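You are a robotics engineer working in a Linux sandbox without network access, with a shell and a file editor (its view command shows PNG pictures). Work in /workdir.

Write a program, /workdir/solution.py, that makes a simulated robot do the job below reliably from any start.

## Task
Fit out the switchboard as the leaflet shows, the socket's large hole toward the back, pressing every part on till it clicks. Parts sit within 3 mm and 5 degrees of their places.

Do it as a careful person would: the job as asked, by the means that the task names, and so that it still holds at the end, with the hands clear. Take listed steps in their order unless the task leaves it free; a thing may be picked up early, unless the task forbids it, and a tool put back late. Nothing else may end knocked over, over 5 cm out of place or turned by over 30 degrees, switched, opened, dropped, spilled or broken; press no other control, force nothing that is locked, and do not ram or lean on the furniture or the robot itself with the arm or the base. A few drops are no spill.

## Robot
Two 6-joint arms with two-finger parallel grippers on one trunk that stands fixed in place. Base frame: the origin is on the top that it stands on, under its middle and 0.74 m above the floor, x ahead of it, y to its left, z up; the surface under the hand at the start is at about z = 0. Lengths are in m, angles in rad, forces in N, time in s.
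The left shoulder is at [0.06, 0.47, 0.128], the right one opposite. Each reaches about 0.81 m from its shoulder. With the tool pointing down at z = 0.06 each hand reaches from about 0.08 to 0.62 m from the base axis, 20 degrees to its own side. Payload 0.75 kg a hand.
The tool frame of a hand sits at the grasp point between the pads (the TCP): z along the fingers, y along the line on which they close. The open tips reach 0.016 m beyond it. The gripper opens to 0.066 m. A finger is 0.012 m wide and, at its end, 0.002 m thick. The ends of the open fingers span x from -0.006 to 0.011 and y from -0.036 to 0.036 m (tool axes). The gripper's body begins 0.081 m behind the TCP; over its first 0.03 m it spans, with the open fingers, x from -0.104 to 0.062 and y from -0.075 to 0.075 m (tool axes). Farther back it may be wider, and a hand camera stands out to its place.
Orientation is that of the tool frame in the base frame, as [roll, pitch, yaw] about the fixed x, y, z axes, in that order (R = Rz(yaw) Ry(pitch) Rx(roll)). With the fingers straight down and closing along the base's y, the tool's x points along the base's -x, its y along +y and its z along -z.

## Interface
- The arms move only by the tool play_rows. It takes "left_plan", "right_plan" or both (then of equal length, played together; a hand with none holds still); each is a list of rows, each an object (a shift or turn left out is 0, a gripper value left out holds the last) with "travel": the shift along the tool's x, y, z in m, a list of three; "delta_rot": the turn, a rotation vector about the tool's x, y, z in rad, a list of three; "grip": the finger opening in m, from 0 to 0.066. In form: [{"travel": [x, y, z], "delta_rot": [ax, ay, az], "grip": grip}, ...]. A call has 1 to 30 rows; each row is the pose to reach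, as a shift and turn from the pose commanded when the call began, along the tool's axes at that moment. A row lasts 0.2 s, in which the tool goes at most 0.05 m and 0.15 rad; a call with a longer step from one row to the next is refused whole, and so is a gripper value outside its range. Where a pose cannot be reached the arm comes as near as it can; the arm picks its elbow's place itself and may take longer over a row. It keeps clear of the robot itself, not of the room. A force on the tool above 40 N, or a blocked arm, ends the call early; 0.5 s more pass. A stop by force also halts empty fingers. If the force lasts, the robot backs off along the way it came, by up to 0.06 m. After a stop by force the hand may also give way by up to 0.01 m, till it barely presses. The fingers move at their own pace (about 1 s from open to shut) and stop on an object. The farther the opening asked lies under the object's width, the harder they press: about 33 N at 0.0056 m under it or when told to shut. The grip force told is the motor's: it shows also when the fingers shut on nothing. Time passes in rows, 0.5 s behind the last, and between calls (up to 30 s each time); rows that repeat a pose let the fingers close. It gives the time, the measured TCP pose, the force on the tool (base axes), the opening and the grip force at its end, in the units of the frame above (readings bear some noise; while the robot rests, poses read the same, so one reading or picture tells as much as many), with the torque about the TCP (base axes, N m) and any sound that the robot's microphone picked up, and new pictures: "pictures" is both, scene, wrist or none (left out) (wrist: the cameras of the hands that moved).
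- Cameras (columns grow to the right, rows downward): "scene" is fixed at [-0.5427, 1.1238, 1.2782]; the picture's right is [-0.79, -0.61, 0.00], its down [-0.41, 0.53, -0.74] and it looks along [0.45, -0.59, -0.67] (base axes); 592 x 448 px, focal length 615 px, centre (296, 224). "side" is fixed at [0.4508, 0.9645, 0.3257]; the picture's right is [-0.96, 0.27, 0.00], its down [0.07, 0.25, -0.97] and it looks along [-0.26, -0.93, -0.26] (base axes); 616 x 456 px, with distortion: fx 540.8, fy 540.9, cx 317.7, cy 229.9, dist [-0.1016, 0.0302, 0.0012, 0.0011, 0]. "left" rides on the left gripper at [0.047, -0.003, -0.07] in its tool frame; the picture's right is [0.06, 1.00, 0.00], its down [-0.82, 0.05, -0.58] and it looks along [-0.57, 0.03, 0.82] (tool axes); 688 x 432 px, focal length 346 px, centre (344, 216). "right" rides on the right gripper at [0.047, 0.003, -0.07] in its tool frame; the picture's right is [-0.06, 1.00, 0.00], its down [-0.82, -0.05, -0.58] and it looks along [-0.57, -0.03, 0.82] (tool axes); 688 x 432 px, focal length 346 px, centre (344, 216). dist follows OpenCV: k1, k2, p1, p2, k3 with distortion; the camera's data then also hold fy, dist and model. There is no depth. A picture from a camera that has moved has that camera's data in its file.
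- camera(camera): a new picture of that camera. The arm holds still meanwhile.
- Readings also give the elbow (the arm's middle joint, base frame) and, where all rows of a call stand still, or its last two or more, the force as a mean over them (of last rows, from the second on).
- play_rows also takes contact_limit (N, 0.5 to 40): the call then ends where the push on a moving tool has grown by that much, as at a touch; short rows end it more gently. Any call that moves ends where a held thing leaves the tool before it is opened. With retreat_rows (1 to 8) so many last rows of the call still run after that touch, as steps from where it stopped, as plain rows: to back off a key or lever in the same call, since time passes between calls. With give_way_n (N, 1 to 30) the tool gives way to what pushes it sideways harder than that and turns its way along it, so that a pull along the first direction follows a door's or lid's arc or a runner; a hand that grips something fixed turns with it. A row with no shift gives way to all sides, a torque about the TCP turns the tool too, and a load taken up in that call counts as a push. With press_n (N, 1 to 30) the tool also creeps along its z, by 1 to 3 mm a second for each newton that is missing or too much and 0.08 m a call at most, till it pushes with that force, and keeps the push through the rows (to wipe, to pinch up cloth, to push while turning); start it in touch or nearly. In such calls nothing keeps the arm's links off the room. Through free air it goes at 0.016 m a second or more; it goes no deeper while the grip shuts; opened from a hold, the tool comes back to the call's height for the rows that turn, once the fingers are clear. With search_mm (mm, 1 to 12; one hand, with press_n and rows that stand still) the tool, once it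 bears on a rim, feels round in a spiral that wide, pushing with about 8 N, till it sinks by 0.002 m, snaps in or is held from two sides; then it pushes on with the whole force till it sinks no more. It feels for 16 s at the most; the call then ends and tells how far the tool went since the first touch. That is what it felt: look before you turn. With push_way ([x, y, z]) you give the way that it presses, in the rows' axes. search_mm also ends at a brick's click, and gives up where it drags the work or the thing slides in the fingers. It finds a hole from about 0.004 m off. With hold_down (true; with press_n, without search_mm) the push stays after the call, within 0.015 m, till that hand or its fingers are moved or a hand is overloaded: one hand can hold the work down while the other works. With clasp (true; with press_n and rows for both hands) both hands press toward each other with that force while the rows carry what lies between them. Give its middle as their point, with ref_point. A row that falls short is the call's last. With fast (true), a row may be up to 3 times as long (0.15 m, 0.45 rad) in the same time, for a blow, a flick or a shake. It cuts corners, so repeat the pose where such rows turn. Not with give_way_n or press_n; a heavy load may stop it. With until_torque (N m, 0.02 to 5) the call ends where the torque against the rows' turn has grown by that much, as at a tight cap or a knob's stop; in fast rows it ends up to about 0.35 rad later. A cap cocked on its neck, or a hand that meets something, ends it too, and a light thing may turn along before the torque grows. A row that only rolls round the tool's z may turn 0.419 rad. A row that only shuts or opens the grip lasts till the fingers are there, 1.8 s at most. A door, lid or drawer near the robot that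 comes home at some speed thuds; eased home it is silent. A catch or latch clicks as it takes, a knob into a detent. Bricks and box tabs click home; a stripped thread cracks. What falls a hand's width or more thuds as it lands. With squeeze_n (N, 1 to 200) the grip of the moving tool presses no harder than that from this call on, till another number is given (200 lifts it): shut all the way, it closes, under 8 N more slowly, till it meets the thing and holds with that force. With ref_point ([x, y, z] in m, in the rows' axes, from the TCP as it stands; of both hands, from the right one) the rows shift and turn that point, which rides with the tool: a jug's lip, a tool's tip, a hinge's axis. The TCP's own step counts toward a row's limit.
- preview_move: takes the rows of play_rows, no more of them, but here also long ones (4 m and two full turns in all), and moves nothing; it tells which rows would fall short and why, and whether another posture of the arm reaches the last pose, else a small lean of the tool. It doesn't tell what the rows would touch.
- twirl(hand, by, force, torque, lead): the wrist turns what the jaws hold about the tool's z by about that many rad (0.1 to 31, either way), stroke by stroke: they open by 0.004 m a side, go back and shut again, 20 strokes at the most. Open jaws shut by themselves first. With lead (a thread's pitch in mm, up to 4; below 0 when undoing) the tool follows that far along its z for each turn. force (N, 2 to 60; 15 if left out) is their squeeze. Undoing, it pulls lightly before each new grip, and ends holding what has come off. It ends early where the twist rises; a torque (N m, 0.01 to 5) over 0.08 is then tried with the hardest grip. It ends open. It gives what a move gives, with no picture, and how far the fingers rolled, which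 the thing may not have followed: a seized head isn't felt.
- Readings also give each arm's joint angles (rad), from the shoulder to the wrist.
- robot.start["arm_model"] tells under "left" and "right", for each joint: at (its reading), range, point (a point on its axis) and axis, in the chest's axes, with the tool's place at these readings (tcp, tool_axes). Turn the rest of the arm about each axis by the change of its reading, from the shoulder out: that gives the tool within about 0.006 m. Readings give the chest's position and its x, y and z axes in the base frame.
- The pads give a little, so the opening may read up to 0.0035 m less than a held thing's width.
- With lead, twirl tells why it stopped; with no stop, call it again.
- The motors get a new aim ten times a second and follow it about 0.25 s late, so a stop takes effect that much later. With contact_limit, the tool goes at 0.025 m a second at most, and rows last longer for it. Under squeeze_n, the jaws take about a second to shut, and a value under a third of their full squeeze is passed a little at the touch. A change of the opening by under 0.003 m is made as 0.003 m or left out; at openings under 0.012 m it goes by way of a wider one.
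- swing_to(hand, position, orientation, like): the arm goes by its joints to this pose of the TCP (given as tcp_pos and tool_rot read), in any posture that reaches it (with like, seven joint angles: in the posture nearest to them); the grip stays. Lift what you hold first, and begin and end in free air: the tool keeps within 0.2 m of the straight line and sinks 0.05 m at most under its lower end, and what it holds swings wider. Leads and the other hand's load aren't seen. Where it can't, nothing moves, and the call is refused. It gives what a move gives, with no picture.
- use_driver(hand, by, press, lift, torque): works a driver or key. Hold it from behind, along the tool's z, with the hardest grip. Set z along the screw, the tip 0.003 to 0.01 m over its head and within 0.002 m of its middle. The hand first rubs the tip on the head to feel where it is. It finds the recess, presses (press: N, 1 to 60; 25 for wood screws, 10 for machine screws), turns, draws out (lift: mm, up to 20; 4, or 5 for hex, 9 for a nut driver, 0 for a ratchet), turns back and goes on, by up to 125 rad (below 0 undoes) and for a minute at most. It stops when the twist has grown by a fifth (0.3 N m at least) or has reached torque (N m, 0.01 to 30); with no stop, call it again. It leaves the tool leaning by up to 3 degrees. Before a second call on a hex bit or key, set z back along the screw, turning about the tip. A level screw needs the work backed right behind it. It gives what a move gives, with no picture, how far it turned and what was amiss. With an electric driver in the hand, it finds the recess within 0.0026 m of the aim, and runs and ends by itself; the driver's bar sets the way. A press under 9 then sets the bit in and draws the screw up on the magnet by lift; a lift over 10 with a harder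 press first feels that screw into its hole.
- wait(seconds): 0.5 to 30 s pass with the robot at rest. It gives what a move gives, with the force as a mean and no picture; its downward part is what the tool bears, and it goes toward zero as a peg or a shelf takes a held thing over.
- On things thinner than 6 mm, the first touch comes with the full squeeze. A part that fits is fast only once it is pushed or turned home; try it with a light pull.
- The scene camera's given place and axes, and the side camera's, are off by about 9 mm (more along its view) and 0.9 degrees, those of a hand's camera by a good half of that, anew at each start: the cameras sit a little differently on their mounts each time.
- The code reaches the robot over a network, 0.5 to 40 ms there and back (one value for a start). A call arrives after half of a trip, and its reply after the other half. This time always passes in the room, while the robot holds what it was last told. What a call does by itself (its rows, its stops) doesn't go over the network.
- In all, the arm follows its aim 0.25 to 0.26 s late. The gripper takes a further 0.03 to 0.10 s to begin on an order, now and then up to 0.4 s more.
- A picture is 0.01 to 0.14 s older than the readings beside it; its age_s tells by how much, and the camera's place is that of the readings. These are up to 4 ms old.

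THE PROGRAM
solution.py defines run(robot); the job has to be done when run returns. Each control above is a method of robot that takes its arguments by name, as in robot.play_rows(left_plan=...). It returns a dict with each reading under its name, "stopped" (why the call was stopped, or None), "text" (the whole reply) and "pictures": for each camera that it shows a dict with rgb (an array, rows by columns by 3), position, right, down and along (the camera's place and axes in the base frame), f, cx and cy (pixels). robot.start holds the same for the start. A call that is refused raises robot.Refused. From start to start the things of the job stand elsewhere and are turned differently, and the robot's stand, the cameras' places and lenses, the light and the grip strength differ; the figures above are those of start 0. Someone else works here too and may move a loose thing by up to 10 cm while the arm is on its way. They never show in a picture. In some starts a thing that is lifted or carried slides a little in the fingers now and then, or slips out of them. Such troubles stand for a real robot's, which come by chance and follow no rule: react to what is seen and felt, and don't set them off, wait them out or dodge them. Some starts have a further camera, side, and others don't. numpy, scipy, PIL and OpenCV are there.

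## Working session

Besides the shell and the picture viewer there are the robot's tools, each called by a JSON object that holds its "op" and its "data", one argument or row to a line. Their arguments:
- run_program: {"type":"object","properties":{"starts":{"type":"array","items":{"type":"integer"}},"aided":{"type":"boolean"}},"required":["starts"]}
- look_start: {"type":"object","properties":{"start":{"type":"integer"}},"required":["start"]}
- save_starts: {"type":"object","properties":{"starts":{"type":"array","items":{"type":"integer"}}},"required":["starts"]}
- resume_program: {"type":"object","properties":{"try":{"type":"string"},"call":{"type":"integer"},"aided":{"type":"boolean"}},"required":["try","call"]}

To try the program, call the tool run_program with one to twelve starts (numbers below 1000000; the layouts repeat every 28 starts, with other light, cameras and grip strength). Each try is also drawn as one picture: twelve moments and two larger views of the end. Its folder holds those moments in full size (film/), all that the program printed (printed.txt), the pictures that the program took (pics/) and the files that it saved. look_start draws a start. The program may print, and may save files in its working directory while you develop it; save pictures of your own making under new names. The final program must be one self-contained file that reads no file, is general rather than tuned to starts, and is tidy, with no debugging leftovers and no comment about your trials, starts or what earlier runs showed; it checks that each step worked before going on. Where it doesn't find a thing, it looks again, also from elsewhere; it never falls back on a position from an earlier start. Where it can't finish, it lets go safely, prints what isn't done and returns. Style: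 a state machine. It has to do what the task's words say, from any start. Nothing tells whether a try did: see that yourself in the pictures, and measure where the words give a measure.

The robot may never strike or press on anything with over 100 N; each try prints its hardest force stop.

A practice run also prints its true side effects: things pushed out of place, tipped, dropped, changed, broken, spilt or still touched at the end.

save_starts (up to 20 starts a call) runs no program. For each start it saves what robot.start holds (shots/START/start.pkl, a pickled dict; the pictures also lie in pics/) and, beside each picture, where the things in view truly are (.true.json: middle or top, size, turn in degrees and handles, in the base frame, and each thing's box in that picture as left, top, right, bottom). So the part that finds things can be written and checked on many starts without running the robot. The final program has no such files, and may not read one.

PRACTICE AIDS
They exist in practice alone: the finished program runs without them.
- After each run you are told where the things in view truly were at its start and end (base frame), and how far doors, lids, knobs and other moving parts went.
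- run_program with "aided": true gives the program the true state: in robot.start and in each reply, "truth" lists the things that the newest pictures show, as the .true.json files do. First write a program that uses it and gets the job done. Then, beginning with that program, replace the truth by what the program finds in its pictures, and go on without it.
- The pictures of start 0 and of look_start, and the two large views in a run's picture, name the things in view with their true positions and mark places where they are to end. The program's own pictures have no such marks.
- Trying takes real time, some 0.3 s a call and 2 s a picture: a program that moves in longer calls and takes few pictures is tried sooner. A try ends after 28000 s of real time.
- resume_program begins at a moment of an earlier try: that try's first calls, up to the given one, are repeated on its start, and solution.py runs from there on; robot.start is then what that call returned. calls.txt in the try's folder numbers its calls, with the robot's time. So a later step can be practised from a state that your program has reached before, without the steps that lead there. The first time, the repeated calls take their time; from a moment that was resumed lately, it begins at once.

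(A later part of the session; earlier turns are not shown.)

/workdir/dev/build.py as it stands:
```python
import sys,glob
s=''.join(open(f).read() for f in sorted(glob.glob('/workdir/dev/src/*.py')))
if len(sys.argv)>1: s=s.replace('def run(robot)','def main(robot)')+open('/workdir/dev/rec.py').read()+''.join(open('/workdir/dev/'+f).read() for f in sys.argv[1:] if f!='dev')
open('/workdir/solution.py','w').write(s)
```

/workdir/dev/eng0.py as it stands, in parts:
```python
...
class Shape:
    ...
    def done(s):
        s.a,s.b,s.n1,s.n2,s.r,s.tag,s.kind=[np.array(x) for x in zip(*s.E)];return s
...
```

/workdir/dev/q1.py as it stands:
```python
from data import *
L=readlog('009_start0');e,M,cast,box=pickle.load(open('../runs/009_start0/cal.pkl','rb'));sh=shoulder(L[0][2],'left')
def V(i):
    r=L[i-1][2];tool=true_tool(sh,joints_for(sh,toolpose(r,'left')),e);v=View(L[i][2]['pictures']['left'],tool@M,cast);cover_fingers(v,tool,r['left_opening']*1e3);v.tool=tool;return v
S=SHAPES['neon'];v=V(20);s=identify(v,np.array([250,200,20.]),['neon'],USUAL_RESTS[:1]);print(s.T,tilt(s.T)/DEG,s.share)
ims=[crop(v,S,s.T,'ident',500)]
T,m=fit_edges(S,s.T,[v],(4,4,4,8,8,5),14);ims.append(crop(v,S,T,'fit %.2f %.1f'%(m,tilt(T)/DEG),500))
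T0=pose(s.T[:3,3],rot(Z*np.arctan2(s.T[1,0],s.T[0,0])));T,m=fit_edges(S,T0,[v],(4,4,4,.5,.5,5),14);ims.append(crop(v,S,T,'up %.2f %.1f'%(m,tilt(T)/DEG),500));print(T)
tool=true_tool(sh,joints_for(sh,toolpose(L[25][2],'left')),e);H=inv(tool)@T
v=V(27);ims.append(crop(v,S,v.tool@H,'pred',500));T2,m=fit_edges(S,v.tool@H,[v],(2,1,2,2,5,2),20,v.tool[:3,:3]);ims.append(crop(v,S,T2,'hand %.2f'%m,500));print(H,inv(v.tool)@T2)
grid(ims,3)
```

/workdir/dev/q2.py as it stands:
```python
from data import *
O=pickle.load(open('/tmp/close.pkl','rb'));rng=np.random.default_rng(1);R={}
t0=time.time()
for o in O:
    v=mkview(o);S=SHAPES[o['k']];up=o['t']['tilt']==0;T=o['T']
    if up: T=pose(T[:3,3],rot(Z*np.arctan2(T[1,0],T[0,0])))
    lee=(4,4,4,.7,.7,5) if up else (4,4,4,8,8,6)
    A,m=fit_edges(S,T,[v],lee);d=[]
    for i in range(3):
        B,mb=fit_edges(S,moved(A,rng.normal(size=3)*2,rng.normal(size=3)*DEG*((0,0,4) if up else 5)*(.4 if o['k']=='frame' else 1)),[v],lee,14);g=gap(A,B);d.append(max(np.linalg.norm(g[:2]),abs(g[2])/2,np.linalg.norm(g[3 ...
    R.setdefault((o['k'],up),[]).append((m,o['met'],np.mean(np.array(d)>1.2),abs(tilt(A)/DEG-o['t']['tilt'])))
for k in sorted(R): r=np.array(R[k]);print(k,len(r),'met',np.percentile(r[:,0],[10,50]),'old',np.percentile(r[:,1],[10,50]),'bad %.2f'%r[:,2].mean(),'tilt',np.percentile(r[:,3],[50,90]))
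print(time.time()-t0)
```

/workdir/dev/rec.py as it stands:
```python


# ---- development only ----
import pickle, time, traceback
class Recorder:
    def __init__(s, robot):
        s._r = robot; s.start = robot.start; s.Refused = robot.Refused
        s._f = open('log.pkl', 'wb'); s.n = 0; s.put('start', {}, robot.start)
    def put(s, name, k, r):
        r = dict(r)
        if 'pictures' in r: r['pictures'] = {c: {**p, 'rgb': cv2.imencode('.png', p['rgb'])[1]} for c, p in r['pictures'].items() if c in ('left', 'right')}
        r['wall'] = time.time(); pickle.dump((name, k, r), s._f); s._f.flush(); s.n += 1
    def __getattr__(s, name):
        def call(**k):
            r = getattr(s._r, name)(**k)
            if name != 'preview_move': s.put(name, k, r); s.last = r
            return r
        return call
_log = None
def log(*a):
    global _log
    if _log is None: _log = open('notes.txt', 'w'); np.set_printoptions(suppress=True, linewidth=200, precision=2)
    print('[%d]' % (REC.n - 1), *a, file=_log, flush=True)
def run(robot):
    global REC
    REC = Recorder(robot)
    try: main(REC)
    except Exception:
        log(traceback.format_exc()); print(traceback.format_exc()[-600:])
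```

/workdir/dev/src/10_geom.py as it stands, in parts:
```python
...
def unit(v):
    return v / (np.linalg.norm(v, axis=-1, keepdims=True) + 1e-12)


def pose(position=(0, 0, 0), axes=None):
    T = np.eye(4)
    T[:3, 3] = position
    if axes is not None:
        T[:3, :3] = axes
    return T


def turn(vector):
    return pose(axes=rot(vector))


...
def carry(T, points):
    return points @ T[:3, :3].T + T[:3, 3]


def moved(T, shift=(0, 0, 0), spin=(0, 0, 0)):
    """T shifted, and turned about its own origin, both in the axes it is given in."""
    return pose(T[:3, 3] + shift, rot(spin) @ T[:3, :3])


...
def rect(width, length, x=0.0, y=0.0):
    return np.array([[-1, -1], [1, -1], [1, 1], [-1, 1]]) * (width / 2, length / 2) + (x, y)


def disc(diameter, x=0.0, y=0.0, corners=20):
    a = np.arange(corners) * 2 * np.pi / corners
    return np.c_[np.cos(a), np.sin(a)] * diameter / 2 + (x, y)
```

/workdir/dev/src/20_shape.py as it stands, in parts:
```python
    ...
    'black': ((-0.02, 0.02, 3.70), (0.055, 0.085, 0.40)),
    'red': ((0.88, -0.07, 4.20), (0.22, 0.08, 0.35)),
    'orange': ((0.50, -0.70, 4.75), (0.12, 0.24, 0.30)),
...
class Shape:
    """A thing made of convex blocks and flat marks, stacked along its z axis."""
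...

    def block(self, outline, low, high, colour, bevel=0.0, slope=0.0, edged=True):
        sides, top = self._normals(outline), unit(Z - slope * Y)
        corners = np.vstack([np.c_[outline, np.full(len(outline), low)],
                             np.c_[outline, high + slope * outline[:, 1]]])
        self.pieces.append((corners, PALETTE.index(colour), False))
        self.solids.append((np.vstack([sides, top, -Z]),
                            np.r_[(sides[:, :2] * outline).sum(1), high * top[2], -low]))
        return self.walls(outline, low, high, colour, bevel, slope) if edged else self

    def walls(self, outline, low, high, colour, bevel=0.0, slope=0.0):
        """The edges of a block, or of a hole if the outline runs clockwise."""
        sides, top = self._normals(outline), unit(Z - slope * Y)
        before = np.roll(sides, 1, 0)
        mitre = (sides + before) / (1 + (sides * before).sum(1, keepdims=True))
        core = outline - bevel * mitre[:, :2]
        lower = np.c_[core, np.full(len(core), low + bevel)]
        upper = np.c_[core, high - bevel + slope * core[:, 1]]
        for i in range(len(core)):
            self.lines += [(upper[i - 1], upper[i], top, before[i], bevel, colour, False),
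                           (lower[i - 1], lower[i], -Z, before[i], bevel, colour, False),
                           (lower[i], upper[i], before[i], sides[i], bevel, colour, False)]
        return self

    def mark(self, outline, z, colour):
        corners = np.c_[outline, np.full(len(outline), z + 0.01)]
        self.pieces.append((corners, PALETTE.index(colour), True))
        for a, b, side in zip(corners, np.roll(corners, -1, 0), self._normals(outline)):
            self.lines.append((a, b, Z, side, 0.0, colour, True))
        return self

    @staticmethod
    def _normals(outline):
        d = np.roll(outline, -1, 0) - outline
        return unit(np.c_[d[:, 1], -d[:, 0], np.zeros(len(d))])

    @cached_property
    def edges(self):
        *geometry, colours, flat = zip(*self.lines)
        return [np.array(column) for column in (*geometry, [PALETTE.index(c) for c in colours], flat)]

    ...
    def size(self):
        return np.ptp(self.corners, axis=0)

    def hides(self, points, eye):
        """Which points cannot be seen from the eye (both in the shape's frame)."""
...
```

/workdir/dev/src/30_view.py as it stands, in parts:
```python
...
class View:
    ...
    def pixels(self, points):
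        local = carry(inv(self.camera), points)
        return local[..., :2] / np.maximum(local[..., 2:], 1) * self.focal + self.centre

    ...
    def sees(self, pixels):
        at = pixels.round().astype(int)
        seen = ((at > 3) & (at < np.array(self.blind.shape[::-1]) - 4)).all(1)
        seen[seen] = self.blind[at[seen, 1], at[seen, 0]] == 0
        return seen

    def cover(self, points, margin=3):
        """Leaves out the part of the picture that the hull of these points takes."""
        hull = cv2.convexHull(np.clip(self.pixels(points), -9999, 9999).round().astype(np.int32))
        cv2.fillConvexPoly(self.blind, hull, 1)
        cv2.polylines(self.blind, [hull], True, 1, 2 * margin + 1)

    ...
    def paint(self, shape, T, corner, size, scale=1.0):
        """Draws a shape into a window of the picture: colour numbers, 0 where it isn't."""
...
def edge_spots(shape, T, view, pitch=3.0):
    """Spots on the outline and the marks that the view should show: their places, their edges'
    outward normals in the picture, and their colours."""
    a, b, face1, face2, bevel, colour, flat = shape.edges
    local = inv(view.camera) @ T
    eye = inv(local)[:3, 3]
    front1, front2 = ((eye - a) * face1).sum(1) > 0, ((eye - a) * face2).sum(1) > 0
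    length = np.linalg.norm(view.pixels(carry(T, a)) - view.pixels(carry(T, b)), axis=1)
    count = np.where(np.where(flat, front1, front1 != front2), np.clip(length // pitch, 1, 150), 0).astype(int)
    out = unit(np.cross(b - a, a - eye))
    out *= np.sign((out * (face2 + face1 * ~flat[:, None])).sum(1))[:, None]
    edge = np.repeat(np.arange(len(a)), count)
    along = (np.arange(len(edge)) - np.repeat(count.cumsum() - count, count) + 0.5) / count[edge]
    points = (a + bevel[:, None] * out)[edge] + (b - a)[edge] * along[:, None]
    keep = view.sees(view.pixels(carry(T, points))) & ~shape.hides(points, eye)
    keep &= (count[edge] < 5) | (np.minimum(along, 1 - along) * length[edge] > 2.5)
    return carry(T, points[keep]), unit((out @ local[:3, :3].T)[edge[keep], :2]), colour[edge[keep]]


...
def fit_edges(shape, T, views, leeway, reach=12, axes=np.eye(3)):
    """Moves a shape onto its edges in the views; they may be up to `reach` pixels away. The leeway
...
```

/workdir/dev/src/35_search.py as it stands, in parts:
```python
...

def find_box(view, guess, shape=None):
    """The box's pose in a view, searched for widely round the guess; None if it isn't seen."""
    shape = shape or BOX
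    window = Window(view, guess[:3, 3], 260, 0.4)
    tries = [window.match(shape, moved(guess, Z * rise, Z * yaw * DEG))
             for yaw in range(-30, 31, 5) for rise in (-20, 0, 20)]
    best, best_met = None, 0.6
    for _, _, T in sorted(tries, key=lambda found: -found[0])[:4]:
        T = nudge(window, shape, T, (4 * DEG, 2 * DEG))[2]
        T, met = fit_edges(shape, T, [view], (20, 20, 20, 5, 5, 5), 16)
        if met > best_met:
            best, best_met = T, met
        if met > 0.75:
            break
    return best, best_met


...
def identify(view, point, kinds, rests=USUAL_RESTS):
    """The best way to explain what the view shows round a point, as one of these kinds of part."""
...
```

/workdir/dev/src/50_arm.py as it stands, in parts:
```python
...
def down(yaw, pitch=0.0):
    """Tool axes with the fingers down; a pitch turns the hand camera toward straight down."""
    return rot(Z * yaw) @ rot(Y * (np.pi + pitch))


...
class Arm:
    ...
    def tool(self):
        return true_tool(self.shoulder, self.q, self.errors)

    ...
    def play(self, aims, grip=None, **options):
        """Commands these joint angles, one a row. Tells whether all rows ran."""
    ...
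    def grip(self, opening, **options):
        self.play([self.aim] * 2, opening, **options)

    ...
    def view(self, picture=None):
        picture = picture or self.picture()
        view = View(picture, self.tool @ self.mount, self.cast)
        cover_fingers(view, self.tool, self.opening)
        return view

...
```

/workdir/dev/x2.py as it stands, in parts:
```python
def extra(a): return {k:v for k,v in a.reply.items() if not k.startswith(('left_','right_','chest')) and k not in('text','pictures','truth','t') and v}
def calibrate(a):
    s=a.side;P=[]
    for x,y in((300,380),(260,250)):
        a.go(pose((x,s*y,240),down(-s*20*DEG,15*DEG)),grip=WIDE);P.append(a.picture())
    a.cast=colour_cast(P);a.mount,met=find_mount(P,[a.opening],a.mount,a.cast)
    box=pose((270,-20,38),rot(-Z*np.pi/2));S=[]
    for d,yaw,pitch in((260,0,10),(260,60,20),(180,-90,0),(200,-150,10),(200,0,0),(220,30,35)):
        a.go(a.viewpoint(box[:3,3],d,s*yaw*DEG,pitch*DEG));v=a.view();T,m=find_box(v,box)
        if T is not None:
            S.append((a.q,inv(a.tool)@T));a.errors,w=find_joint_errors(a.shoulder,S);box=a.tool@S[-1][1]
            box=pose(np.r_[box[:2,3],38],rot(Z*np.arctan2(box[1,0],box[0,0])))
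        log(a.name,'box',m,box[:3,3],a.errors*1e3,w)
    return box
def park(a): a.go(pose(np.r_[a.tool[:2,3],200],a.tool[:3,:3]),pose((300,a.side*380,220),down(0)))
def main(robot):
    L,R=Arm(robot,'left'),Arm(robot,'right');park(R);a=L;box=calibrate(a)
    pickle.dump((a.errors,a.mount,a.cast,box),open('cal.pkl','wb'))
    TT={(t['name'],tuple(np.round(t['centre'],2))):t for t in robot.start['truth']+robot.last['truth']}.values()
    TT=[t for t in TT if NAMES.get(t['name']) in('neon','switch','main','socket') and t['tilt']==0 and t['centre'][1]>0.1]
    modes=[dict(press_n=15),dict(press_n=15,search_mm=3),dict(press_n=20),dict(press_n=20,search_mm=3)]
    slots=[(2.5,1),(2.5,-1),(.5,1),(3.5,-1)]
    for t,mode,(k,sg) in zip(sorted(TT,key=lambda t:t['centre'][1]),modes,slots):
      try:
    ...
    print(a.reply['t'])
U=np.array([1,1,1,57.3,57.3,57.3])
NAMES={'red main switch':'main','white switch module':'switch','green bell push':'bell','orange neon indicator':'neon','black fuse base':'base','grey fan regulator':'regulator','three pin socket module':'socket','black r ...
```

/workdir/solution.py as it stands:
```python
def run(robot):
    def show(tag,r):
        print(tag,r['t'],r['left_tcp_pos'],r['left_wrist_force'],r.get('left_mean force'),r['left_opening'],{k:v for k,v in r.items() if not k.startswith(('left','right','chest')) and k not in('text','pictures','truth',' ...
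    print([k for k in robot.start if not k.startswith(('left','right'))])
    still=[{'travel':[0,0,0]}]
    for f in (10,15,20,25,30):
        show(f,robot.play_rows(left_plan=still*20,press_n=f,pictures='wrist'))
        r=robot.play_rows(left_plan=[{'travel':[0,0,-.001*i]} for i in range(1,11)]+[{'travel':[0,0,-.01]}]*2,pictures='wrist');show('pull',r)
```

```bash
cd /workdir/dev
cat > src/25_parts.py <<'E'
PITCH = 22.5        # from one pocket to the next
ROW = 37.9          # from the middle of the box to the middle of a row
BOX_HEIGHT = 38.0


def module(colour, cells=1):
    """A body for the pocket below z = 0, and a faceplate above it."""
    return (Shape().block(rect(18.5 + PITCH * (cells - 1), 37.3), -15, 2, 'black')
            .block(rect(22.1 * cells, 45), 0, 10, colour, 0.9))


def frame():
    shape = Shape().walls(rect(165, 58), 0, 9, 'gold', 0.4).walls(rect(135.6, 46.2)[::-1], 0, 9, 'gold')
    for side in (-1, 1):
        shape.block(rect(165, 5.9, 0, side * 26.05), 0, 9, 'gold', edged=False)
        shape.block(rect(14.7, 58, side * 75.15, 0), 0, 9, 'gold', edged=False)
    return shape


SHAPES = {
    'main': module('red').block(rect(16, 34), 8, 12.6, 'red', edged=False),
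    'switch': module('white').block(rect(16, 34), 8, 12.6, 'white', edged=False),
    'bell': module('white').block(disc(17.7), 8, 14.2, 'green', 1),
    'neon': module('black').block(rect(14, 26.4), 8, 13, 'orange', 1),
    'base': module('black').mark(rect(11.7, 29.7), 10, 'dark'),
    'regulator': module('grey', 2).block(disc(5.4, corners=12), 8, 19.4, 'gold'),
    'socket': (module('ivory', 2).mark(disc(7.3, 0, 11.2, 12), 10, 'black')
               .mark(disc(5.3, 9.3, -10.5, 12), 10, 'black').mark(disc(5.3, -9.3, -10.5, 12), 10, 'black')),
    'knob': Shape().block(disc(28), 0, 14.4, 'black', 0.8).mark(disc(20.6), 15.2, 'grey'),
    'carrier': (Shape().block(rect(10.5, 27.7), -8, 2, 'gold').block(rect(16, 34), 0, 14, 'white', 1.55)
                .mark(rect(3.8, 19.6), 14, 'red')),
    'frame': frame(),
}

# The leaflet's steps: what goes where in the box's frame (x to the right, y to the back, z = 0 on its top).
LEAFLET = [(kind, pose((cells * PITCH, row * ROW, z))) for kind, cells, row, z in (
    ('main', -2.5, 1, 0), ('base', -1.5, 1, 0), ('neon', -0.5, 1, 0), ('switch', 0.5, 1, 0), ('regulator', 2, 1, 0),
    ('socket', -2, -1, 0), ('switch', -0.5, -1, 0), ('switch', 0.5, -1, 0), ('switch', 1.5, -1, 0), ('bell', 2.5, -1, 0),
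    ('knob', 2, 1, 11), ('carrier', -1.5, 1, 10), ('frame', 0, 1, 0), ('frame', 0, -1, 0))]


def board(done):
    """The box with the parts of these steps on it."""
    shape = Shape().block(rect(199.4, 155.5), -BOX_HEIGHT, -21, 'wood', 2.5).block(rect(175, 138.8), -21, 0, 'steel')
    shape.mark(rect(99.8, 11.8), 0.3, 'yellow')
    for step, (kind, seat) in enumerate(LEAFLET):
        if step in done:
            shape.add(SHAPES[kind], seat[:3, 3])
        elif step < 10:
            shape.mark(rect(SHAPES[kind].size[0] - 2.9 + 0.4 * (SHAPES[kind].size[0] > 30), 38.1, *seat[:2, 3]), 0, 'black')
    return shape


E
python3 - <<'E'
s=open('src/20_shape.py').read()
s=s.replace("""    @staticmethod
    def _normals""","""    def add(self, other, shift):
        self.pieces += [(corners + shift, *rest) for corners, *rest in other.pieces]
        self.solids += [(normals, offsets + normals @ shift) for normals, offsets in other.solids]
        self.lines += [(a + shift, b + shift, *rest) for a, b, *rest in other.lines]

    @staticmethod
    def _normals""")
s=s.replace("""    'red': ((0.88""","""    'dark': ((-0.02, 0.02, 3.50), (0.06, 0.09, 0.35)),
    'red': ((0.88""")
# drop the unused slope
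s=s.replace(", bevel=0.0, slope=0.0, edged=True",", bevel=0.0, edged=True").replace("sides, top = self._normals(outline), unit(Z - slope * Y)","sides = self._normals(outline)")
s=s.replace("""        corners = np.vstack([np.c_[outline, np.full(len(outline), low)],
                             np.c_[outline, high + slope * outline[:, 1]]])
""","""        corners = np.vstack([raised(outline, low), raised(outline, high)])
""").replace("""        self.solids.append((np.vstack([sides, top, -Z]),
                            np.r_[(sides[:, :2] * outline).sum(1), high * top[2], -low]))""","""        self.solids.append((np.vstack([sides, Z, -Z]), np.r_[(sides[:, :2] * outline).sum(1), high, -low]))""")
s=s.replace("colour, bevel, slope) if","colour, bevel) if").replace("bevel=0.0, slope=0.0):","bevel=0.0):")
s=s.replace("""        lower = np.c_[core, np.full(len(core), low + bevel)]
        upper = np.c_[core, high - bevel + slope * core[:, 1]]
""","""        lower, upper = raised(core, low + bevel), raised(core, high - bevel)
""").replace("upper[i], top, before[i]","upper[i], Z, before[i]").replace("np.c_[outline, np.full(len(outline), z + 0.01)]","raised(outline, z + 0.01)")
open('src/20_shape.py','w').write(s)
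s=open('src/10_geom.py').read()
s=s.rstrip()+'''


def raised(points, z):
    return np.c_[points[:, :2], np.full(len(points), z)]


'''
open('src/10_geom.py','w').write(s)
s=open('src/30_view.py').read()
s=s.replace("""    keep = view.sees(view.pixels(carry(T, points))) & ~shape.hides(points, eye)
    keep &= (count[edge] < 5) | (np.minimum(along, 1 - along) * length[edge] > 2.5)
    return carry(T, points[keep]), unit((out @ local[:3, :3].T)[edge[keep], :2]), colour[edge[keep]]
""","""    pixels, normals = view.pixels(carry(T, points)), unit((out @ local[:3, :3].T)[edge, :2])
    keep = view.sees(pixels) & ((count[edge] < 5) | (np.minimum(along, 1 - along) * length[edge] > 2.5))
    if shape.pieces:
        keep[keep] = ~shape.hides(points[keep], eye)
        column, row = (pixels + 3 * normals)[keep].round().astype(int).T
        keep[keep] = view.paint(shape, T, 0, view.blind.shape[::-1])[row, column] != colour[edge[keep]]
    return carry(T, points[keep]), normals[keep], colour[edge[keep]]
""")
open('src/30_view.py','w').write(s)
s=open('src/35_search.py').read()
s=s.replace("def find_box(view, guess, shape=None):","def find_box(view, guess, shape):").replace("    shape = shape or BOX\n","")
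open('src/35_search.py','w').write(s)
s=open('lib.py').read()
open('lib.py','w').write(s+"\nBOX=board(())\n")
E
sed -i "s/T=o\['T'\]/T=o['T']@turn(Z*np.pi\/2*(o['k']=='frame'))/" q2.py; python3 q2.py; python3 q1.py >/dev/null
```

```text
('base', False) 2 met [0.85 0.9 ] old [0.61 0.63] bad 0.50 tilt [1.29 1.85]
('base', True) 13 met [0.74 0.81] old [0.53 0.71] bad 0.00 tilt [0.15 0.35]
('bell', False) 7 met [0.81 0.84] old [0.66 0.71] bad 0.10 tilt [0.81 3.14]
('bell', True) 13 met [0.62 0.86] old [0.65 0.83] bad 0.10 tilt [0.26 1.38]
('carrier', False) 4 met [0.61 0.77] old [0.62 0.73] bad 0.58 tilt [3.03 6.36]
('carrier', True) 14 met [0.14 0.83] old [0.63 0.72] bad 0.36 tilt [0.32 0.5 ]
('frame', False) 14 met [0.86 0.9 ] old [0.85 0.91] bad 0.00 tilt [0.52 1.48]
('frame', True) 14 met [0.72 0.93] old [0.71 0.92] bad 0.12 tilt [0.34 0.85]
('knob', True) 7 met [0.94 0.94] old [0.78 0.94] bad 0.00 tilt [0.36 0.59]
('main', False) 14 met [0.71 0.79] old [0.51 0.57] bad 0.33 tilt [1.63 9.33]
('main', True) 9 met [0.68 0.86] old [0.63 0.7 ] bad 0.37 tilt [1.1  1.72]
('neon', True) 18 met [0.72 0.87] old [0.53 0.62] bad 0.00 tilt [0.13 0.75]
('regulator', True) 10 met [0.61 0.77] old [0.64 0.77] bad 0.13 tilt [0.9  1.54]
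('socket', False) 2 met [0.67 0.68] old [0.65 0.65] bad 0.67 tilt [4.01 4.39]
('socket', True) 16 met [0.83 0.94] old [0.76 0.84] bad 0.00 tilt [0.44 1.45]
('switch', False) 26 met [0.71 0.84] old [0.55 0.73] bad 0.41 tilt [1.42 7.29]
('switch', True) 37 met [0.75 0.92] old [0.53 0.72] bad 0.19 tilt [0.62 1.11]
25.62501358985901
```

```bash
cd /workdir/dev; python3 - <<'E'
s=open('x2.py').read()
a=s.index('def main');b=s.index('U=np.array')
head=s[:a].replace('find_box(v,box)','find_box(v,box,board(()))')+s[b:]
open('xh.py','w').write(head)
E
cat > x3.py <<'E'
def main(robot):
    L,R=Arm(robot,'left'),Arm(robot,'right');park(R);a=L;box=calibrate(a);done=[];rng=np.random.default_rng(0)
    TT=list({(t['name'],tuple(np.round(t['centre'],2))):t for t in robot.start['truth']+robot.last['truth']}.values())
    def level(B): return pose(np.r_[B[:2,3],38],rot(Z*np.arctan2(B[1,0],B[0,0])))
    for kind,wrong,right in(('neon',None,2),('switch',1,6),('socket',4,5)):
        t=[t for t in TT if NAMES.get(t['name'])==kind and t['tilt']==0 and t['centre'][1]>0.1][0]
        c=np.array(t['centre'])*1e3;S=SHAPES[kind];BS=board(done)
        a.go(pose(np.r_[a.tool[:2,3],110],a.tool[:3,:3]),pose(c+Z*65,down(-np.pi/2,5*DEG)),grip=WIDE)
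        v=a.view();s=identify(v,c,[kind],USUAL_RESTS[:1]);R0=rot(Z*np.arctan2(s.T[1,0],s.T[0,0]))
        T,met=fit_edges(S,pose(s.middle-R0@S.middle,R0),[v],(3,3,3,.5,.5,5))
        G=min((T@turn(Z*f)@pose((2,0,18.8),rot(Y*np.pi)) for f in(0,np.pi)),key=lambda G:np.linalg.norm(gap(G,a.tool)[3:]));
        a.go(moved(G,Z*18),within=1.5);a.go(G,within=1.5);a.grip(0);H=inv(a.tool)@T
        a.go(moved(G,Z*70))
        def look(step):
            nonlocal H,box
            v=a.view();T2,met=fit_edges(S,a.tool@H,[v],(2,1,2,2,6,2),14,a.tool[:3,:3]);dH=gap(H,inv(a.tool)@T2)*U;H=inv(a.tool)@T2
            if step is None: return
            v.cover(carry(T2,S.corners));B,m=fit_edges(BS,level(box),[v],(3,3,1,.4,.4,1.5),12);log('   H',dH[[0,2,4]],'%.2f'%met,'box',gap(level(box),B)*U,'%.2f'%m);box=B
        def seat(step):
            P=box@LEAFLET[step][1]
            return min((P@turn(Z*f) for f in(0,np.pi)),key=lambda P:np.linalg.norm(gap(P@inv(H),a.tool)[3:]))
        def at(step,h,off=(0,0)): return moved(seat(step),box[:3,:3]@np.r_[off,h])@inv(H)
        def where(step): g=gap(seat(step),a.tool@H);return np.r_[g[:3]@box[:3,:3],g[3:]@box[:3,:3]]*U
        def leaning(step,dx,dy,dz,share,off):
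            P=box@LEAFLET[step][1];w=S.size[0]/2-1.8;c=np.array([w,18.65,-15]);th=2.3/(2*w)
            Q=P@pose((w+.35-dx+off[0],19.05-dy+off[1],dz),rot(np.array([-3.5*DEG,th,0])*share))@pose(-c)
            return Q@inv(P)@seat(step)@inv(H)
        look(None)
        if wrong:
            a.go(at(wrong,60),at(wrong,24))
            for n in range(15):
                look(wrong);m=n%3;off=rng.normal(size=2)*.5;t0=a.reply['t']
                if m==2:
                    a.go(leaning(wrong,1.8,1.8,2.5,1,off),within=1.2,tries=3);w0=where(wrong)
                    a.go(*[leaning(wrong,*p,off) for p in((1.8,1.8,-2,1),(1.8,1.8,-5,1),(0,0,-5.5,1),(-2.5,-2.5,-6,1),(-2.5,-2.5,-7,.6),(-1.5,-1.5,-9,.3),(0,0,-11,0),(0,0,-13,0))],tries=1)
                else:
                    a.go(at(wrong,17,off),within=.8,tries=3);w0=where(wrong)
                    if m==0: a.go(*[at(wrong,h,off) for h in(14,11,8,5,2)],tries=1)
                    else: a.play([a.aim]*5,press_n=10,search_mm=2)
                log(kind,'M%d'%m,w0[:3],'->',where(wrong),np.array(a.reply['left_wrist_force']),'%.1f s'%(a.reply['t']-t0),(a.reply['stopped'] or '')[20:70])
                a.go(moved(a.tool,Z*8),at(wrong,24))
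        a.go(at(right,45),at(right,24));look(right);a.go(at(right,17),within=.8);look(right)
        for f in(8,12,16,20,25):
            a.play([a.aim]*10,press_n=f,**({'search_mm':2} if where(right)[2]>4 else {}));log(kind,'press',f,where(right),a.reply.get('left_mean force'),extra(a))
            if 'click' in a.reply['text']: break
        a.go(moved(a.tool,Z*6),tries=1);log('pull',where(right),a.reply['left_wrist_force'])
        a.grip(56);a.go(moved(a.tool,Z*50));a.view();log([(t['centre'],t['yaw'],t['tilt']) for t in robot.last['truth'] if NAMES.get(t['name'])==kind]);done.append(right)
    print(a.reply['t'])
E
sed -i "s/'left_','right_','chest'/'left','right','chest','stopped in'/" xh.py; python3 build.py xh.py x3.py; python3 -m pyflakes ../solution.py 2>&1 | head
```

```text
python3.13: No module named pyflakes
```

{"op": "run_program", "data": {
  "starts": [0,15],
  "aided": true
}}

```text
start 0: the program ran to its end; ended at 397 s after 165 calls; force stops 0; side effects: sb socket is still touched; picture: runs/012_start0/film.png
truly, at the start (base frame, m): switchboard box middle [0.293, 0.007, 0.019], turned -90.0 degrees; red main switch middle [0.253, 0.331, 0.02], turned -90.0 degrees; black fuse base middle [0.253, -0.239, 0.019], turned -90.0 degrees; orange neon indicator middle [0.253, 0.203, 0.02], turned -90.0 degrees; white switch module middle [0.253, -0.137, 0.02], turned -90.0 degrees; grey fan regulator middle [0.253, -0.302, 0.024], turned -90.0 degrees; three pin socket module middle [0.253, 0.267, 0.019], turned -90.0 degrees; white switch module middle [0.237, 0.373, 0.017], turned -96.0 degrees; white switch module middle [0.348, 0.155, 0.02], turned -90.0 degrees; white switch module middle [0.401, -0.154, 0.013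], turned -9.0 degrees; green bell push middle [0.253, -0.188, 0.021], turned -90.0 degrees; china fuse carrier middle [0.351, 0.249, 0.014], turned 9.0 degrees; black regulator knob middle [0.167, -0.383, 0.008], turned 27.0 degrees; gold cover frame middle [0.373, 0.411, 0.009], turned -114.0 degrees; gold cover frame middle [0.38, -0.354, 0.009], turned -94.0 degrees; switchboard leaflet middle [0.534, 0.043, 0.133], turned -89.0 degrees
truly, at the end (base frame, m): switchboard box middle [0.288, 0.009, 0.019], turned -87.0 degrees; red main switch middle [0.253, 0.331, 0.02], turned -90.0 degrees; black fuse base middle [0.253, -0.239, 0.019], turned -90.0 degrees; orange neon indicator middle [0.325, 0.022, 0.038], turned -87.0 degrees; white switch module middle [0.253, -0.137, 0.02], turned -90.0 degrees; grey fan regulator middle [0.253, -0.302, 0.024], turned -90.0 degrees; three pin socket module middle [0.253, 0.264, 0.09], turned -90.0 degrees; white switch module middle [0.237, 0.373, 0.017], turned -96.0 degrees; white switch module middle [0.25, 0.019, 0.037], turned -88.0 degrees; white switch module middle [0.401, -0.154, 0.013], turned -9.0 degrees; green bell push middle [0.253, -0.188, 0.021], turned -90.0 degrees; china fuse carrier middle [0.351, 0.249, 0.014], turned 10.0 degrees; black regulator knob middle [0.167, -0.383, 0.008], turned 27.0 degrees; gold cover frame middle [0.373, 0.411, 0.009], turned -114.0 degrees; gold cover frame middle [0.38, -0.354, 0.009], turned -94.0 degrees; left module board middle [0.303, 0.267, 0.003], turned -90.0 degrees
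Traceback (most recent call last):
  File "solution.py", line 846, in run
    try: main(REC)
         ~~~~^^^^^
  File "solution.py", line 895, in main
    a.go(at(wrong,60),at(wrong,24))
    ~~~~^^^^^^^^^^^^^^^^^^^^^^^^^^^
  File "solution.py", line 777, in go
    raise Trouble(f'the {self.name} arm does not reach there')
<run_path>.Trouble: the left arm does not reach there

start 15: the program ran to its end; ended at 695 s after 273 calls; force stops 0; side effects: none; picture: runs/012_start15/film.png
truly, at the start (base frame, m): switchboard box middle [0.243, 0.007, 0.019], turned -90.0 degrees; red main switch middle [0.175, 0.334, 0.017], turned 19.0 degrees; black fuse base middle [0.203, -0.239, 0.019], turned -90.0 degrees; orange neon indicator middle [0.203, 0.203, 0.02], turned -90.0 degrees; white switch module middle [0.203, -0.137, 0.02], turned -90.0 degrees; grey fan regulator middle [0.174, -0.384, 0.024], turned 73.0 degrees; three pin socket module middle [0.203, 0.267, 0.019], turned -90.0 degrees; white switch module middle [0.222, 0.417, 0.013], turned 71.0 degrees; white switch module middle [0.298, 0.155, 0.02], turned -90.0 degrees; white switch module middle [0.298, -0.141, 0.02], turned -90.0 degrees; green bell push middle [0.279, -0.307, 0.017], turned -24.0 degrees; china fuse carrier middle [0.203, 0.153, 0.017], turned -90.0 degrees; black regulator knob middle [0.113, -0.271, 0.008], turned 157.0 degrees; gold cover frame middle [0.314, 0.414, 0.009], turned 98.0 degrees; gold cover frame middle [0.309, -0.402, 0.008], turned 7.0 degrees; switchboard leaflet middle [0.492, 0.073, 0.133], turned -92.0 degrees
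truly, at the end (base frame, m): switchboard box middle [0.153, 0.011, 0.019], turned -87.0 degrees; red main switch middle [0.175, 0.334, 0.017], turned 19.0 degrees; black fuse base middle [0.203, -0.239, 0.019], turned -90.0 degrees; orange neon indicator middle [0.283, -0.008, 0.011], turned -87.0 degrees; white switch module middle [0.203, -0.137, 0.02], turned -90.0 degrees; grey fan regulator middle [0.174, -0.384, 0.024], turned 73.0 degrees; three pin socket module middle [0.197, 0.036, 0.055], turned -91.0 degrees; white switch module middle [0.222, 0.417, 0.013], turned 71.0 degrees; white switch module middle [0.153, 0.016, 0.052], turned -96.0 degrees; white switch module middle [0.298, -0.141, 0.02], turned -90.0 degrees; green bell push middle [0.279, -0.307, 0.017], turned -24.0 degrees; china fuse carrier middle [0.203, 0.153, 0.017], turned -90.0 degrees; black regulator knob middle [0.113, -0.271, 0.008], turned 157.0 degrees; gold cover frame middle [0.314, 0.414, 0.009], turned 98.0 degrees; gold cover frame middle [0.309, -0.402, 0.008], turned 7.0 degrees; right module board middle [0.253, -0.253, 0.003], turned -90.0 degrees
694.8
```

```bash
cd /workdir/runs; tail -n +7 012_start0/notes.txt | cut -c1-300 ; echo; tail -n +7 012_start15/notes.txt | grep -v '   H' | cut -c1-300
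```

```text
[29]    H [ 0.12 -0.05  1.06] 0.92 box [-0.26  0.81  0.88 -0.04 -0.45 -0.11] 0.86
[34]    H [-0.08  0.18  0.06] 0.92 box [ 0.15  0.14  1.14  0.11 -0.46 -0.07] 0.85
[35] neon press 8 [ 3.01  1.11 13.46  0.03 -1.2  -0.41] [-0.7, -0.1, 9.24] {'the left tool went since the first touch': [-0.0007, 0.0003, -0.0004]}
[36] neon press 12 [ 2.95  1.22 13.53  0.35 -1.47 -0.07] [-2.83, 1.15, 9.82] {'the left tool went since the first touch': [0.0, 0.0001, 0.0]}
[37] neon press 16 [ 2.62  1.12 13.4   0.42 -1.37 -0.25] [-0.71, 0.48, 9.81] {'the left tool went since the first touch': [-0.0001, 0.0002, 0.0]}
[38] neon press 20 [ 2.59  1.11 13.39  0.63 -1.7  -0.03] [-0.55, 0.85, 9.77] {'the left tool went since the first touch': [-0.0001, 0.0001, 0.0]}
[39] neon press 25 [ 0.68  0.18 -1.84  0.31  0.93 -0.43] [-0.99, 1.41, 10.45] {'stopped': 'stopped in row 10 (left hand): it sank and bears again, or is held from two sides; the commanded pose is now the measured one', 'the left tool went since the first touch': [-0.0007, 0.0014, -0.0152], 'heard': 
[40] pull [ 0.68 -0.26 -0.63  0.19  0.99 -0.45] [3.1, -7.7, -12.7]
[44] [([0.331, 0.018, 0.037], -90.0, 0)]
[54]    H [-0.39  1.18  1.29] 0.95 box [-0.31  0.32  0.62  0.05 -0.42  0.02] 0.83
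[58] switch M0 [-0.21 -0.31 18.52] -> [ 0.35 -0.34  0.29  0.15 -0.17  0.17] [ 1.6 -1.9  3.1] 4.8 s 
[60]    H [-0.06  0.13 -0.03] 0.95 box [-0.34 -0.21  0.4   0.07 -0.41  0.02] 0.83
[64] switch M1 [ 1.8   0.45 19.06] -> [ 0.54  0.4  -1.44  0.18 -0.56  0.36] [ 1.6 -4.6  6. ] 8.6 s ft hand): it sank and bears again, or is held from
[66]    H [ 0.28 -0.6   0.36] 0.94 box [ 0.32 -0.07  0.73  0.06 -0.41  0.05] 0.82
[70] switch M2 [-1.48 -0.03 16.8 ] -> [-0.04 -0.19 -0.34 -0.17 -0.21 -0.06] [ 0.  -1.4  2.2] 6.9 s 
[72]    H [-0.13  0.37  0.39] 0.95 box [-0.02  0.22  0.69 -0.01 -0.51  0.02] 0.83
[74] switch M0 [ 0.62  0.54 17.67] -> [ 1.72  0.32 13.17 -0.04 -0.28  0.1 ] [-4.   6.4 15.4] 2.8 s 
[76]    H [-0.02  0.04 -0.07] 0.92 box [ 0.07 -0.28  0.63  0.05 -0.41  0.06] 0.84
[80] switch M1 [-0.2  -1.98 13.36] -> [ 0.66  0.18 -1.6  -0.01  0.13 -0.03] [-1.   1.6 14.6] 21.2 s 
[83]    H [-0.29  1.32  2.94] 0.96 box [-0.61  0.71  0.59 -0.02 -0.43  0.37] 0.84
[86] switch M2 [-0.11 -0.4  19.03] -> [ 0.38 -0.37 -0.3   0.06 -0.16 -0.07] [ 2.1 -5.6  6.8] 5.5 s 
[88]    H [ 0.49 -1.82 -2.97] 0.93 box [-0.25  0.68  0.33  0.07 -0.55  0.17] 0.84
[92] switch M0 [-1.1  -0.79 14.42] -> [ 0.21 -0.3   0.57 -0.04  0.11 -0.01] [ 0.4 -1.1  3.2] 4.8 s 
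[94]    H [-0.26  0.66  0.25] 0.97 box [ 0.04 -0.17  0.5   0.04 -0.35 -0.04] 0.85
[98] switch M1 [ 0.24 -0.39 18.02] -> [ 1.77  2.26 13.36  1.08 -1.49  0.65] [ 2.3  1.4 13.9] 20.8 s 
[101]    H [ 0.48 -1.18 -0.39] 0.94 box [-1.09  1.4   0.44 -0.12 -0.37  0.71] 0.82
[105] switch M2 [ 2.2  -1.73 21.26] -> [ 0.1   0.19  0.89 -0.11 -0.15 -0.08] [ 0.5 -1.   3.2] 6.8 s 
[107]    H [-0.32  0.77  0.15] 0.93 box [ 0.05 -0.14  0.51  0.04 -0.37 -0.03] 0.83
[111] switch M0 [-0.69 -0.97 14.89] -> [ 0.   -0.46 -0.21  0.41 -0.09 -0.19] [ 2.  -3.9  3. ] 4.7 s 
[113]    H [-0.16  0.39  0.15] 0.96 box [-0.52  0.61  0.38 -0.01 -0.41  0.34] 0.84
[117] switch M1 [-0.2   1.74 15.69] -> [ 0.84  3.48 13.08  1.48 -1.54  0.28] [ 2.5 -1.  12.4] 20.6 s 
[119]    H [ 0.67 -1.8  -1.26] 0.95 box [ 0.35 -0.06  0.47 -0.13 -0.27 -0.04] 0.81
[123] switch M2 [ 2.81 -0.39 21.54] -> [ 0.46  0.43 10.45  0.25 -0.28 -0.05] [-2.8  6.  19.5] 7.0 s 
[125]    H [-0.34  1.3   1.89] 0.95 box [-0.1   0.02  0.54 -0.01 -0.43 -0.02] 0.84
[129] switch M0 [-0.08 -2.44 14.9 ] -> [ 0.21 -0.04 -1.16  0.07  0.02  0.21] [ 0.9 -0.3  6.3] 4.8 s 
[131]    H [-0.05  0.12  0.  ] 0.94 box [-0.13 -0.02  0.66  0.1  -0.37  0.07] 0.84
[135] switch M1 [ 1.84  0.96 20.17] -> [ 2.08  7.39 13.77  1.5  -1.7   0.77] [-1.6  8.9 13.5] 21.2 s 
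[137]    H [ 0.36 -0.81 -0.04] 0.95 box [-0.04  0.31  0.61  0.   -0.36  0.  ] 0.84
[141] switch M2 [-0.47 -2.5  19.2 ] -> [-0.51 -0.35 14.    0.61 -0.89 -0.  ] [-2.4  5.4 20.5] 6.8 s 
[144]    H [-0.3  -0.42 -3.35] 0.96 box [-3.22 -0.88  0.61  0.05 -0.21  0.89] 0.85
[149]    H [-0.05  0.12  0.09] 0.93 box [-0.04 -0.15  0.68 -0.02 -0.13 -0.02] 0.87
[150] switch press 8 [ 1.31 -2.08 14.69  0.86 -1.79 -0.22] [0.06, -0.52, 9.24] {'the left tool went since the first touch': [-0.0002, 0.0004, -0.0001]}
[151] switch press 12 [ 1.27 -1.49 14.37  0.83 -1.54 -0.76] [-0.01, 0.17, 9.63] {'the left tool went since the first touch': [0.0006, 0.0001, -0.0002]}
[152] switch press 16 [ 0.1   0.6  -0.44  0.99 -0.98 -0.02] [-0.88, 2.49, 9.61] {'stopped': 'stopped in row 10 (left hand): it sank and bears again, or is held from two sides; the commanded pose is now the measured one', 'the left tool went since the first touch': [0.0021, 0.0009, -0.0149], 'heard':
[153] switch press 20 [ 0.29  0.83 -0.61  1.16 -1.62 -0.01] [-3.69, 7.63, 18.3] {}
[154] switch press 25 [ 0.69  0.98 -1.17  1.16 -1.9  -0.03] [-5.61, 11.53, 25.47] {}
[155] pull [ 0.65  0.85 -1.36  1.27 -2.18  0.12] [-0.4, -1.7, 2.7]
[158] [([0.253, -0.137, 0.02], -90.0, 0), ([0.237, 0.373, 0.017], -96.0, 84), ([0.25, 0.019, 0.037], -88.0, 0), ([0.401, -0.154, 0.013], -9.0, 104)]
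[165] Traceback (most recent call last):
  File "solution.py", line 846, in run
    try: main(REC)
         ~~~~^^^^^
  File "solution.py", line 895, in main
    a.go(at(wrong,60),at(wrong,24))
    ~~~~^^^^^^^^^^^^^^^^^^^^^^^^^^^
  File "solution.py", line 777, in go
    raise Trouble(f'the {self.name} arm does not reach there')
<run_path>.Trouble: the left arm does not reach there


[33] neon press 8 [  0.23   1.04 -24.31   0.6   -0.75  -1.02] [-0.07, 0.2, 8.75] {'the left tool went since the first touch': [0.0002, 0.0, 0.0]}
[34] neon press 12 [  1.03   1.46 -24.44   0.72  -1.03  -0.72] [-0.11, 1.49, 13.39] {}
[35] neon press 16 [  2.1    1.67 -24.56   0.83  -1.26  -0.66] [-0.17, 1.74, 16.45] {}
[36] neon press 20 [  3.84   2.29 -24.5    0.99  -1.67  -0.76] [-0.55, 1.88, 20.09] {}
[37] neon press 25 [  5.74   2.55 -24.85   1.27  -2.3   -0.74] [-1.52, 3.35, 25.36] {}
[38] pull [  5.94   2.65 -24.75   1.27  -2.3   -0.74] [2.3, -2.6, 19.2]
[42] [([0.284, 0.01, 0.014], -89.0, 0)]
[55] switch M0 [ 0.11  1.09 17.81] -> [ 0.38  0.57  3.11  0.08 -0.16 -0.14] [-0.7 -0.5  2.3] 4.6 s 
[61] switch M1 [ 2.62  0.31 19.17] -> [  7.12   3.61 -23.49   0.25  -1.2    0.66] [-2.7  6.2 10. ] 22.8 s 
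[68] switch M2 [ 0.57 -2.34 18.37] -> [-0.49 -1.73 -1.75  0.    0.37 -0.08] [ 1.6 -2.6  2. ] 6.9 s 
[74] switch M0 [ 0.9  -1.38 16.53] -> [ 0.61 -0.28  2.18  0.22 -0.07  0.28] [ 0.3 -0.1  2.3] 4.7 s 
[80] switch M1 [ 0.16 -1.51 16.58] -> [  4.17  -2.32 -23.02   0.84  -0.85  -0.2 ] [-1.6  3.7  0.7] 13.5 s ft hand): it sank and bears again, or is held from
[84] switch M2 [ 0.46 -0.49 19.61] -> [-1.17 -0.01 -2.49  0.05  0.37  0.01] [ 1.1 -2.1  0.7] 5.0 s 
[90] switch M0 [-1.    0.09 16.83] -> [-1.77  0.3   0.56  0.04  0.24 -0.13] [-0.1 -1.2  1.6] 4.7 s 
[96] switch M1 [-1.05 -0.64 17.43] -> [ 10.6    4.23 -23.02   1.18  -1.96  -0.27] [-2.   2.6  1.6] 10.8 s ft hand): it sank and bears again, or is held from
[100] switch M2 [ 0.22 -0.86 19.81] -> [-0.95 -0.47 -3.99 -0.08  0.34 -0.12] [ 0.6 -2.5  0.9] 5.0 s 
[106] switch M0 [ 0.42  0.59 16.58] -> [-2.01 -0.93  0.16 -0.31  0.44  0.02] [ 0.4 -0.1  1.7] 4.9 s 
[112] switch M1 [ 1.1   0.3  17.89] -> [ 10.85   5.1  -23.27   1.16  -3.01  -0.2 ] [-0.2  1.6  8.4] 23.7 s 
[119] switch M2 [-1.04 -0.75 17.6 ] -> [ 0.94 -2.61 -2.39 -0.26  0.18 -0.16] [ 1.7 -2.3  1. ] 6.8 s 
[125] switch M0 [ 0.82 -1.31 14.93] -> [ 0.92 -1.7  -0.24 -0.21  0.01 -0.08] [ 0.4 -0.6  2.3] 4.8 s 
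[131] switch M1 [ 0.61 -1.51 18.6 ] -> [  7.12   2.49 -22.51   0.95  -1.87  -0.54] [-1.1  2.3  8.9] 23.7 s 
[138] switch M2 [ 1.28 -1.11 19.58] -> [ 0.34 -1.01 -0.84  0.12  0.27  0.13] [ 0.6 -1.   1.2] 6.9 s 
[146] switch press 8 [-0.43 -0.01 14.16 -0.51 -0.38 -0.46] [-0.37, 0.26, 9.52] {'the left tool went since the first touch': [0.0005, -0.0001, -0.0001]}
[147] switch press 12 [ 0.84  0.2  14.28 -0.32 -0.03 -0.06] [-0.25, 0.18, 9.66] {'the left tool went since the first touch': [0.0004, -0.0012, -0.0001]}
[148] switch press 16 [ 0.84 -0.1  14.29 -0.48 -0.01  1.54] [-0.1, 0.35, 9.72] {'the left tool went since the first touch': [-0.0001, 0.0001, 0.0]}
[149] switch press 20 [-0.33 -0.04 14.19 -0.56 -0.09 -0.18] [0.31, -0.86, 9.65] {'the left tool went since the first touch': [0.0, 0.0012, 0.0]}
[150] switch press 25 [-0.71  0.04 14.15 -0.46 -0.44 -1.15] [-0.29, 0.42, 9.66] {'the left tool went since the first touch': [0.0001, 0.0006, -0.0001]}
[151] pull [-3.73 -0.76 15.39 -0.61  0.14 -0.07] [0.9, -3.3, -3.5]
[154] [([0.203, -0.137, 0.02], -90.0, 0), ([0.222, 0.417, 0.013], 71.0, 105), ([0.203, 0.007, 0.052], -87.0, 0), ([0.298, -0.141, 0.02], -90.0, 0)]
[168] socket M0 [-1.05  0.66 17.28] -> [-0.33  0.84  5.77  0.16  0.03 -0.11] [-0.5 -0.6  2. ] 4.8 s 
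[174] socket M1 [-2.16  1.12 18.08] -> [  2.84   4.78 -21.28   1.03  -1.84  -0.43] [-1.4  2.5  5.3] 23.6 s 
[181] socket M2 [-0.81  2.37 17.8 ] -> [-0.69  3.19  3.79  0.17  0.2   0.13] [  5.5 -11.   -1.3] 7.1 s 
[187] socket M0 [-2.24 -0.55 16.31] -> [-1.63 -0.35  0.02 -0.23  0.52  0.08] [ 1.2 -1.8  1.2] 4.9 s 
[193] socket M1 [-1.33  1.3  16.16] -> [  6.35   4.08 -23.17   0.62  -2.51  -0.01] [  3.2 -10.   11.3] 23.9 s 
[200] socket M2 [-3.25  3.38 14.51] -> [-0.5   4.71  6.84  0.38  0.04  0.24] [  6.6 -14.1  -1.6] 8.0 s 
[206] socket M0 [ 1.01  3.97 19.65] -> [ 1.45  2.05 -1.53  0.1  -0.23  0.  ] [ 3.  -6.4  1.2] 4.8 s 
[212] socket M1 [-0.1   0.81 21.1 ] -> [  6.48   2.92 -23.04   0.41  -1.4   -0.14] [ 4.3 -9.  10.5] 23.1 s 
[219] socket M2 [-0.37  3.13 18.07] -> [ 0.57  4.19  1.13  0.39 -0.09  0.13] [  4.8 -12.4  -1.1] 7.3 s 
[225] socket M0 [ 0.52  2.   18.22] -> [ 0.35  1.51  1.92 -0.04 -0.08 -0.17] [ 0.4 -1.7  0.8] 4.9 s 
[231] socket M1 [-1.    0.01 18.42] -> [  5.53   1.77 -22.66   0.2   -0.69   0.69] [-4.1  9.7  6.8] 22.7 s 
[237] socket M2 [-0.82 -0.25 20.13] -> [-3.83 -0.11 -5.76 -0.18  0.94  0.18] [ 0.8 -4.7 -2.3] 6.9 s 
[243] socket M0 [-1.53 -0.83 14.22] -> [-2.31  1.09 -0.68  0.14  0.47  0.01] [0.2 1.2 1.1] 4.9 s 
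[249] socket M1 [ 1.54 -0.88 14.86] -> [  9.36   3.06 -22.63   0.79  -2.62  -0.52] [-0.9  2.9 10.2] 23.4 s 
[256] socket M2 [-0.33 -0.17 20.59] -> [-1.15 -0.37 -7.94 -0.06  0.78 -0.05] [ 2.5 -4.3  0.5] 6.5 s 
[265] socket press 8 [-2.51 14.1  14.64 -0.29 -1.32 -0.28] [7.67, 1.76, 9.36] {'the left tool went since the first touch': [0.0025, -0.0005, -0.0034]}
[266] socket press 12 [-2.34 14.08 14.57 -0.58 -1.15 -0.25] [7.43, 0.45, 9.44] {'the left tool went since the first touch': [0.0, -0.0002, -0.0001]}
[267] socket press 16 [-1.69 13.68 14.46 -0.23 -0.89  2.24] [7.14, 1.69, 9.69] {'the left tool went since the first touch': [-0.0001, -0.0006, -0.0001]}
[268] socket press 20 [-3.07 12.83 14.36 -0.48 -0.99  4.06] [7.92, 1.63, 9.54] {'the left tool went since the first touch': [-0.0009, 0.0013, 0.0]}
[269] socket press 25 [-3.44 12.8  14.36 -0.6  -1.06  3.54] [7.82, 0.23, 9.46] {'the left tool went since the first touch': [0.0, 0.0003, 0.0]}
[270] pull [-2.09  5.17 22.34 -1.07 -1.29  2.86] [4.0, 1.5, 1.0]
[273] [([0.197, 0.036, 0.055], -91.0, 16)]
```

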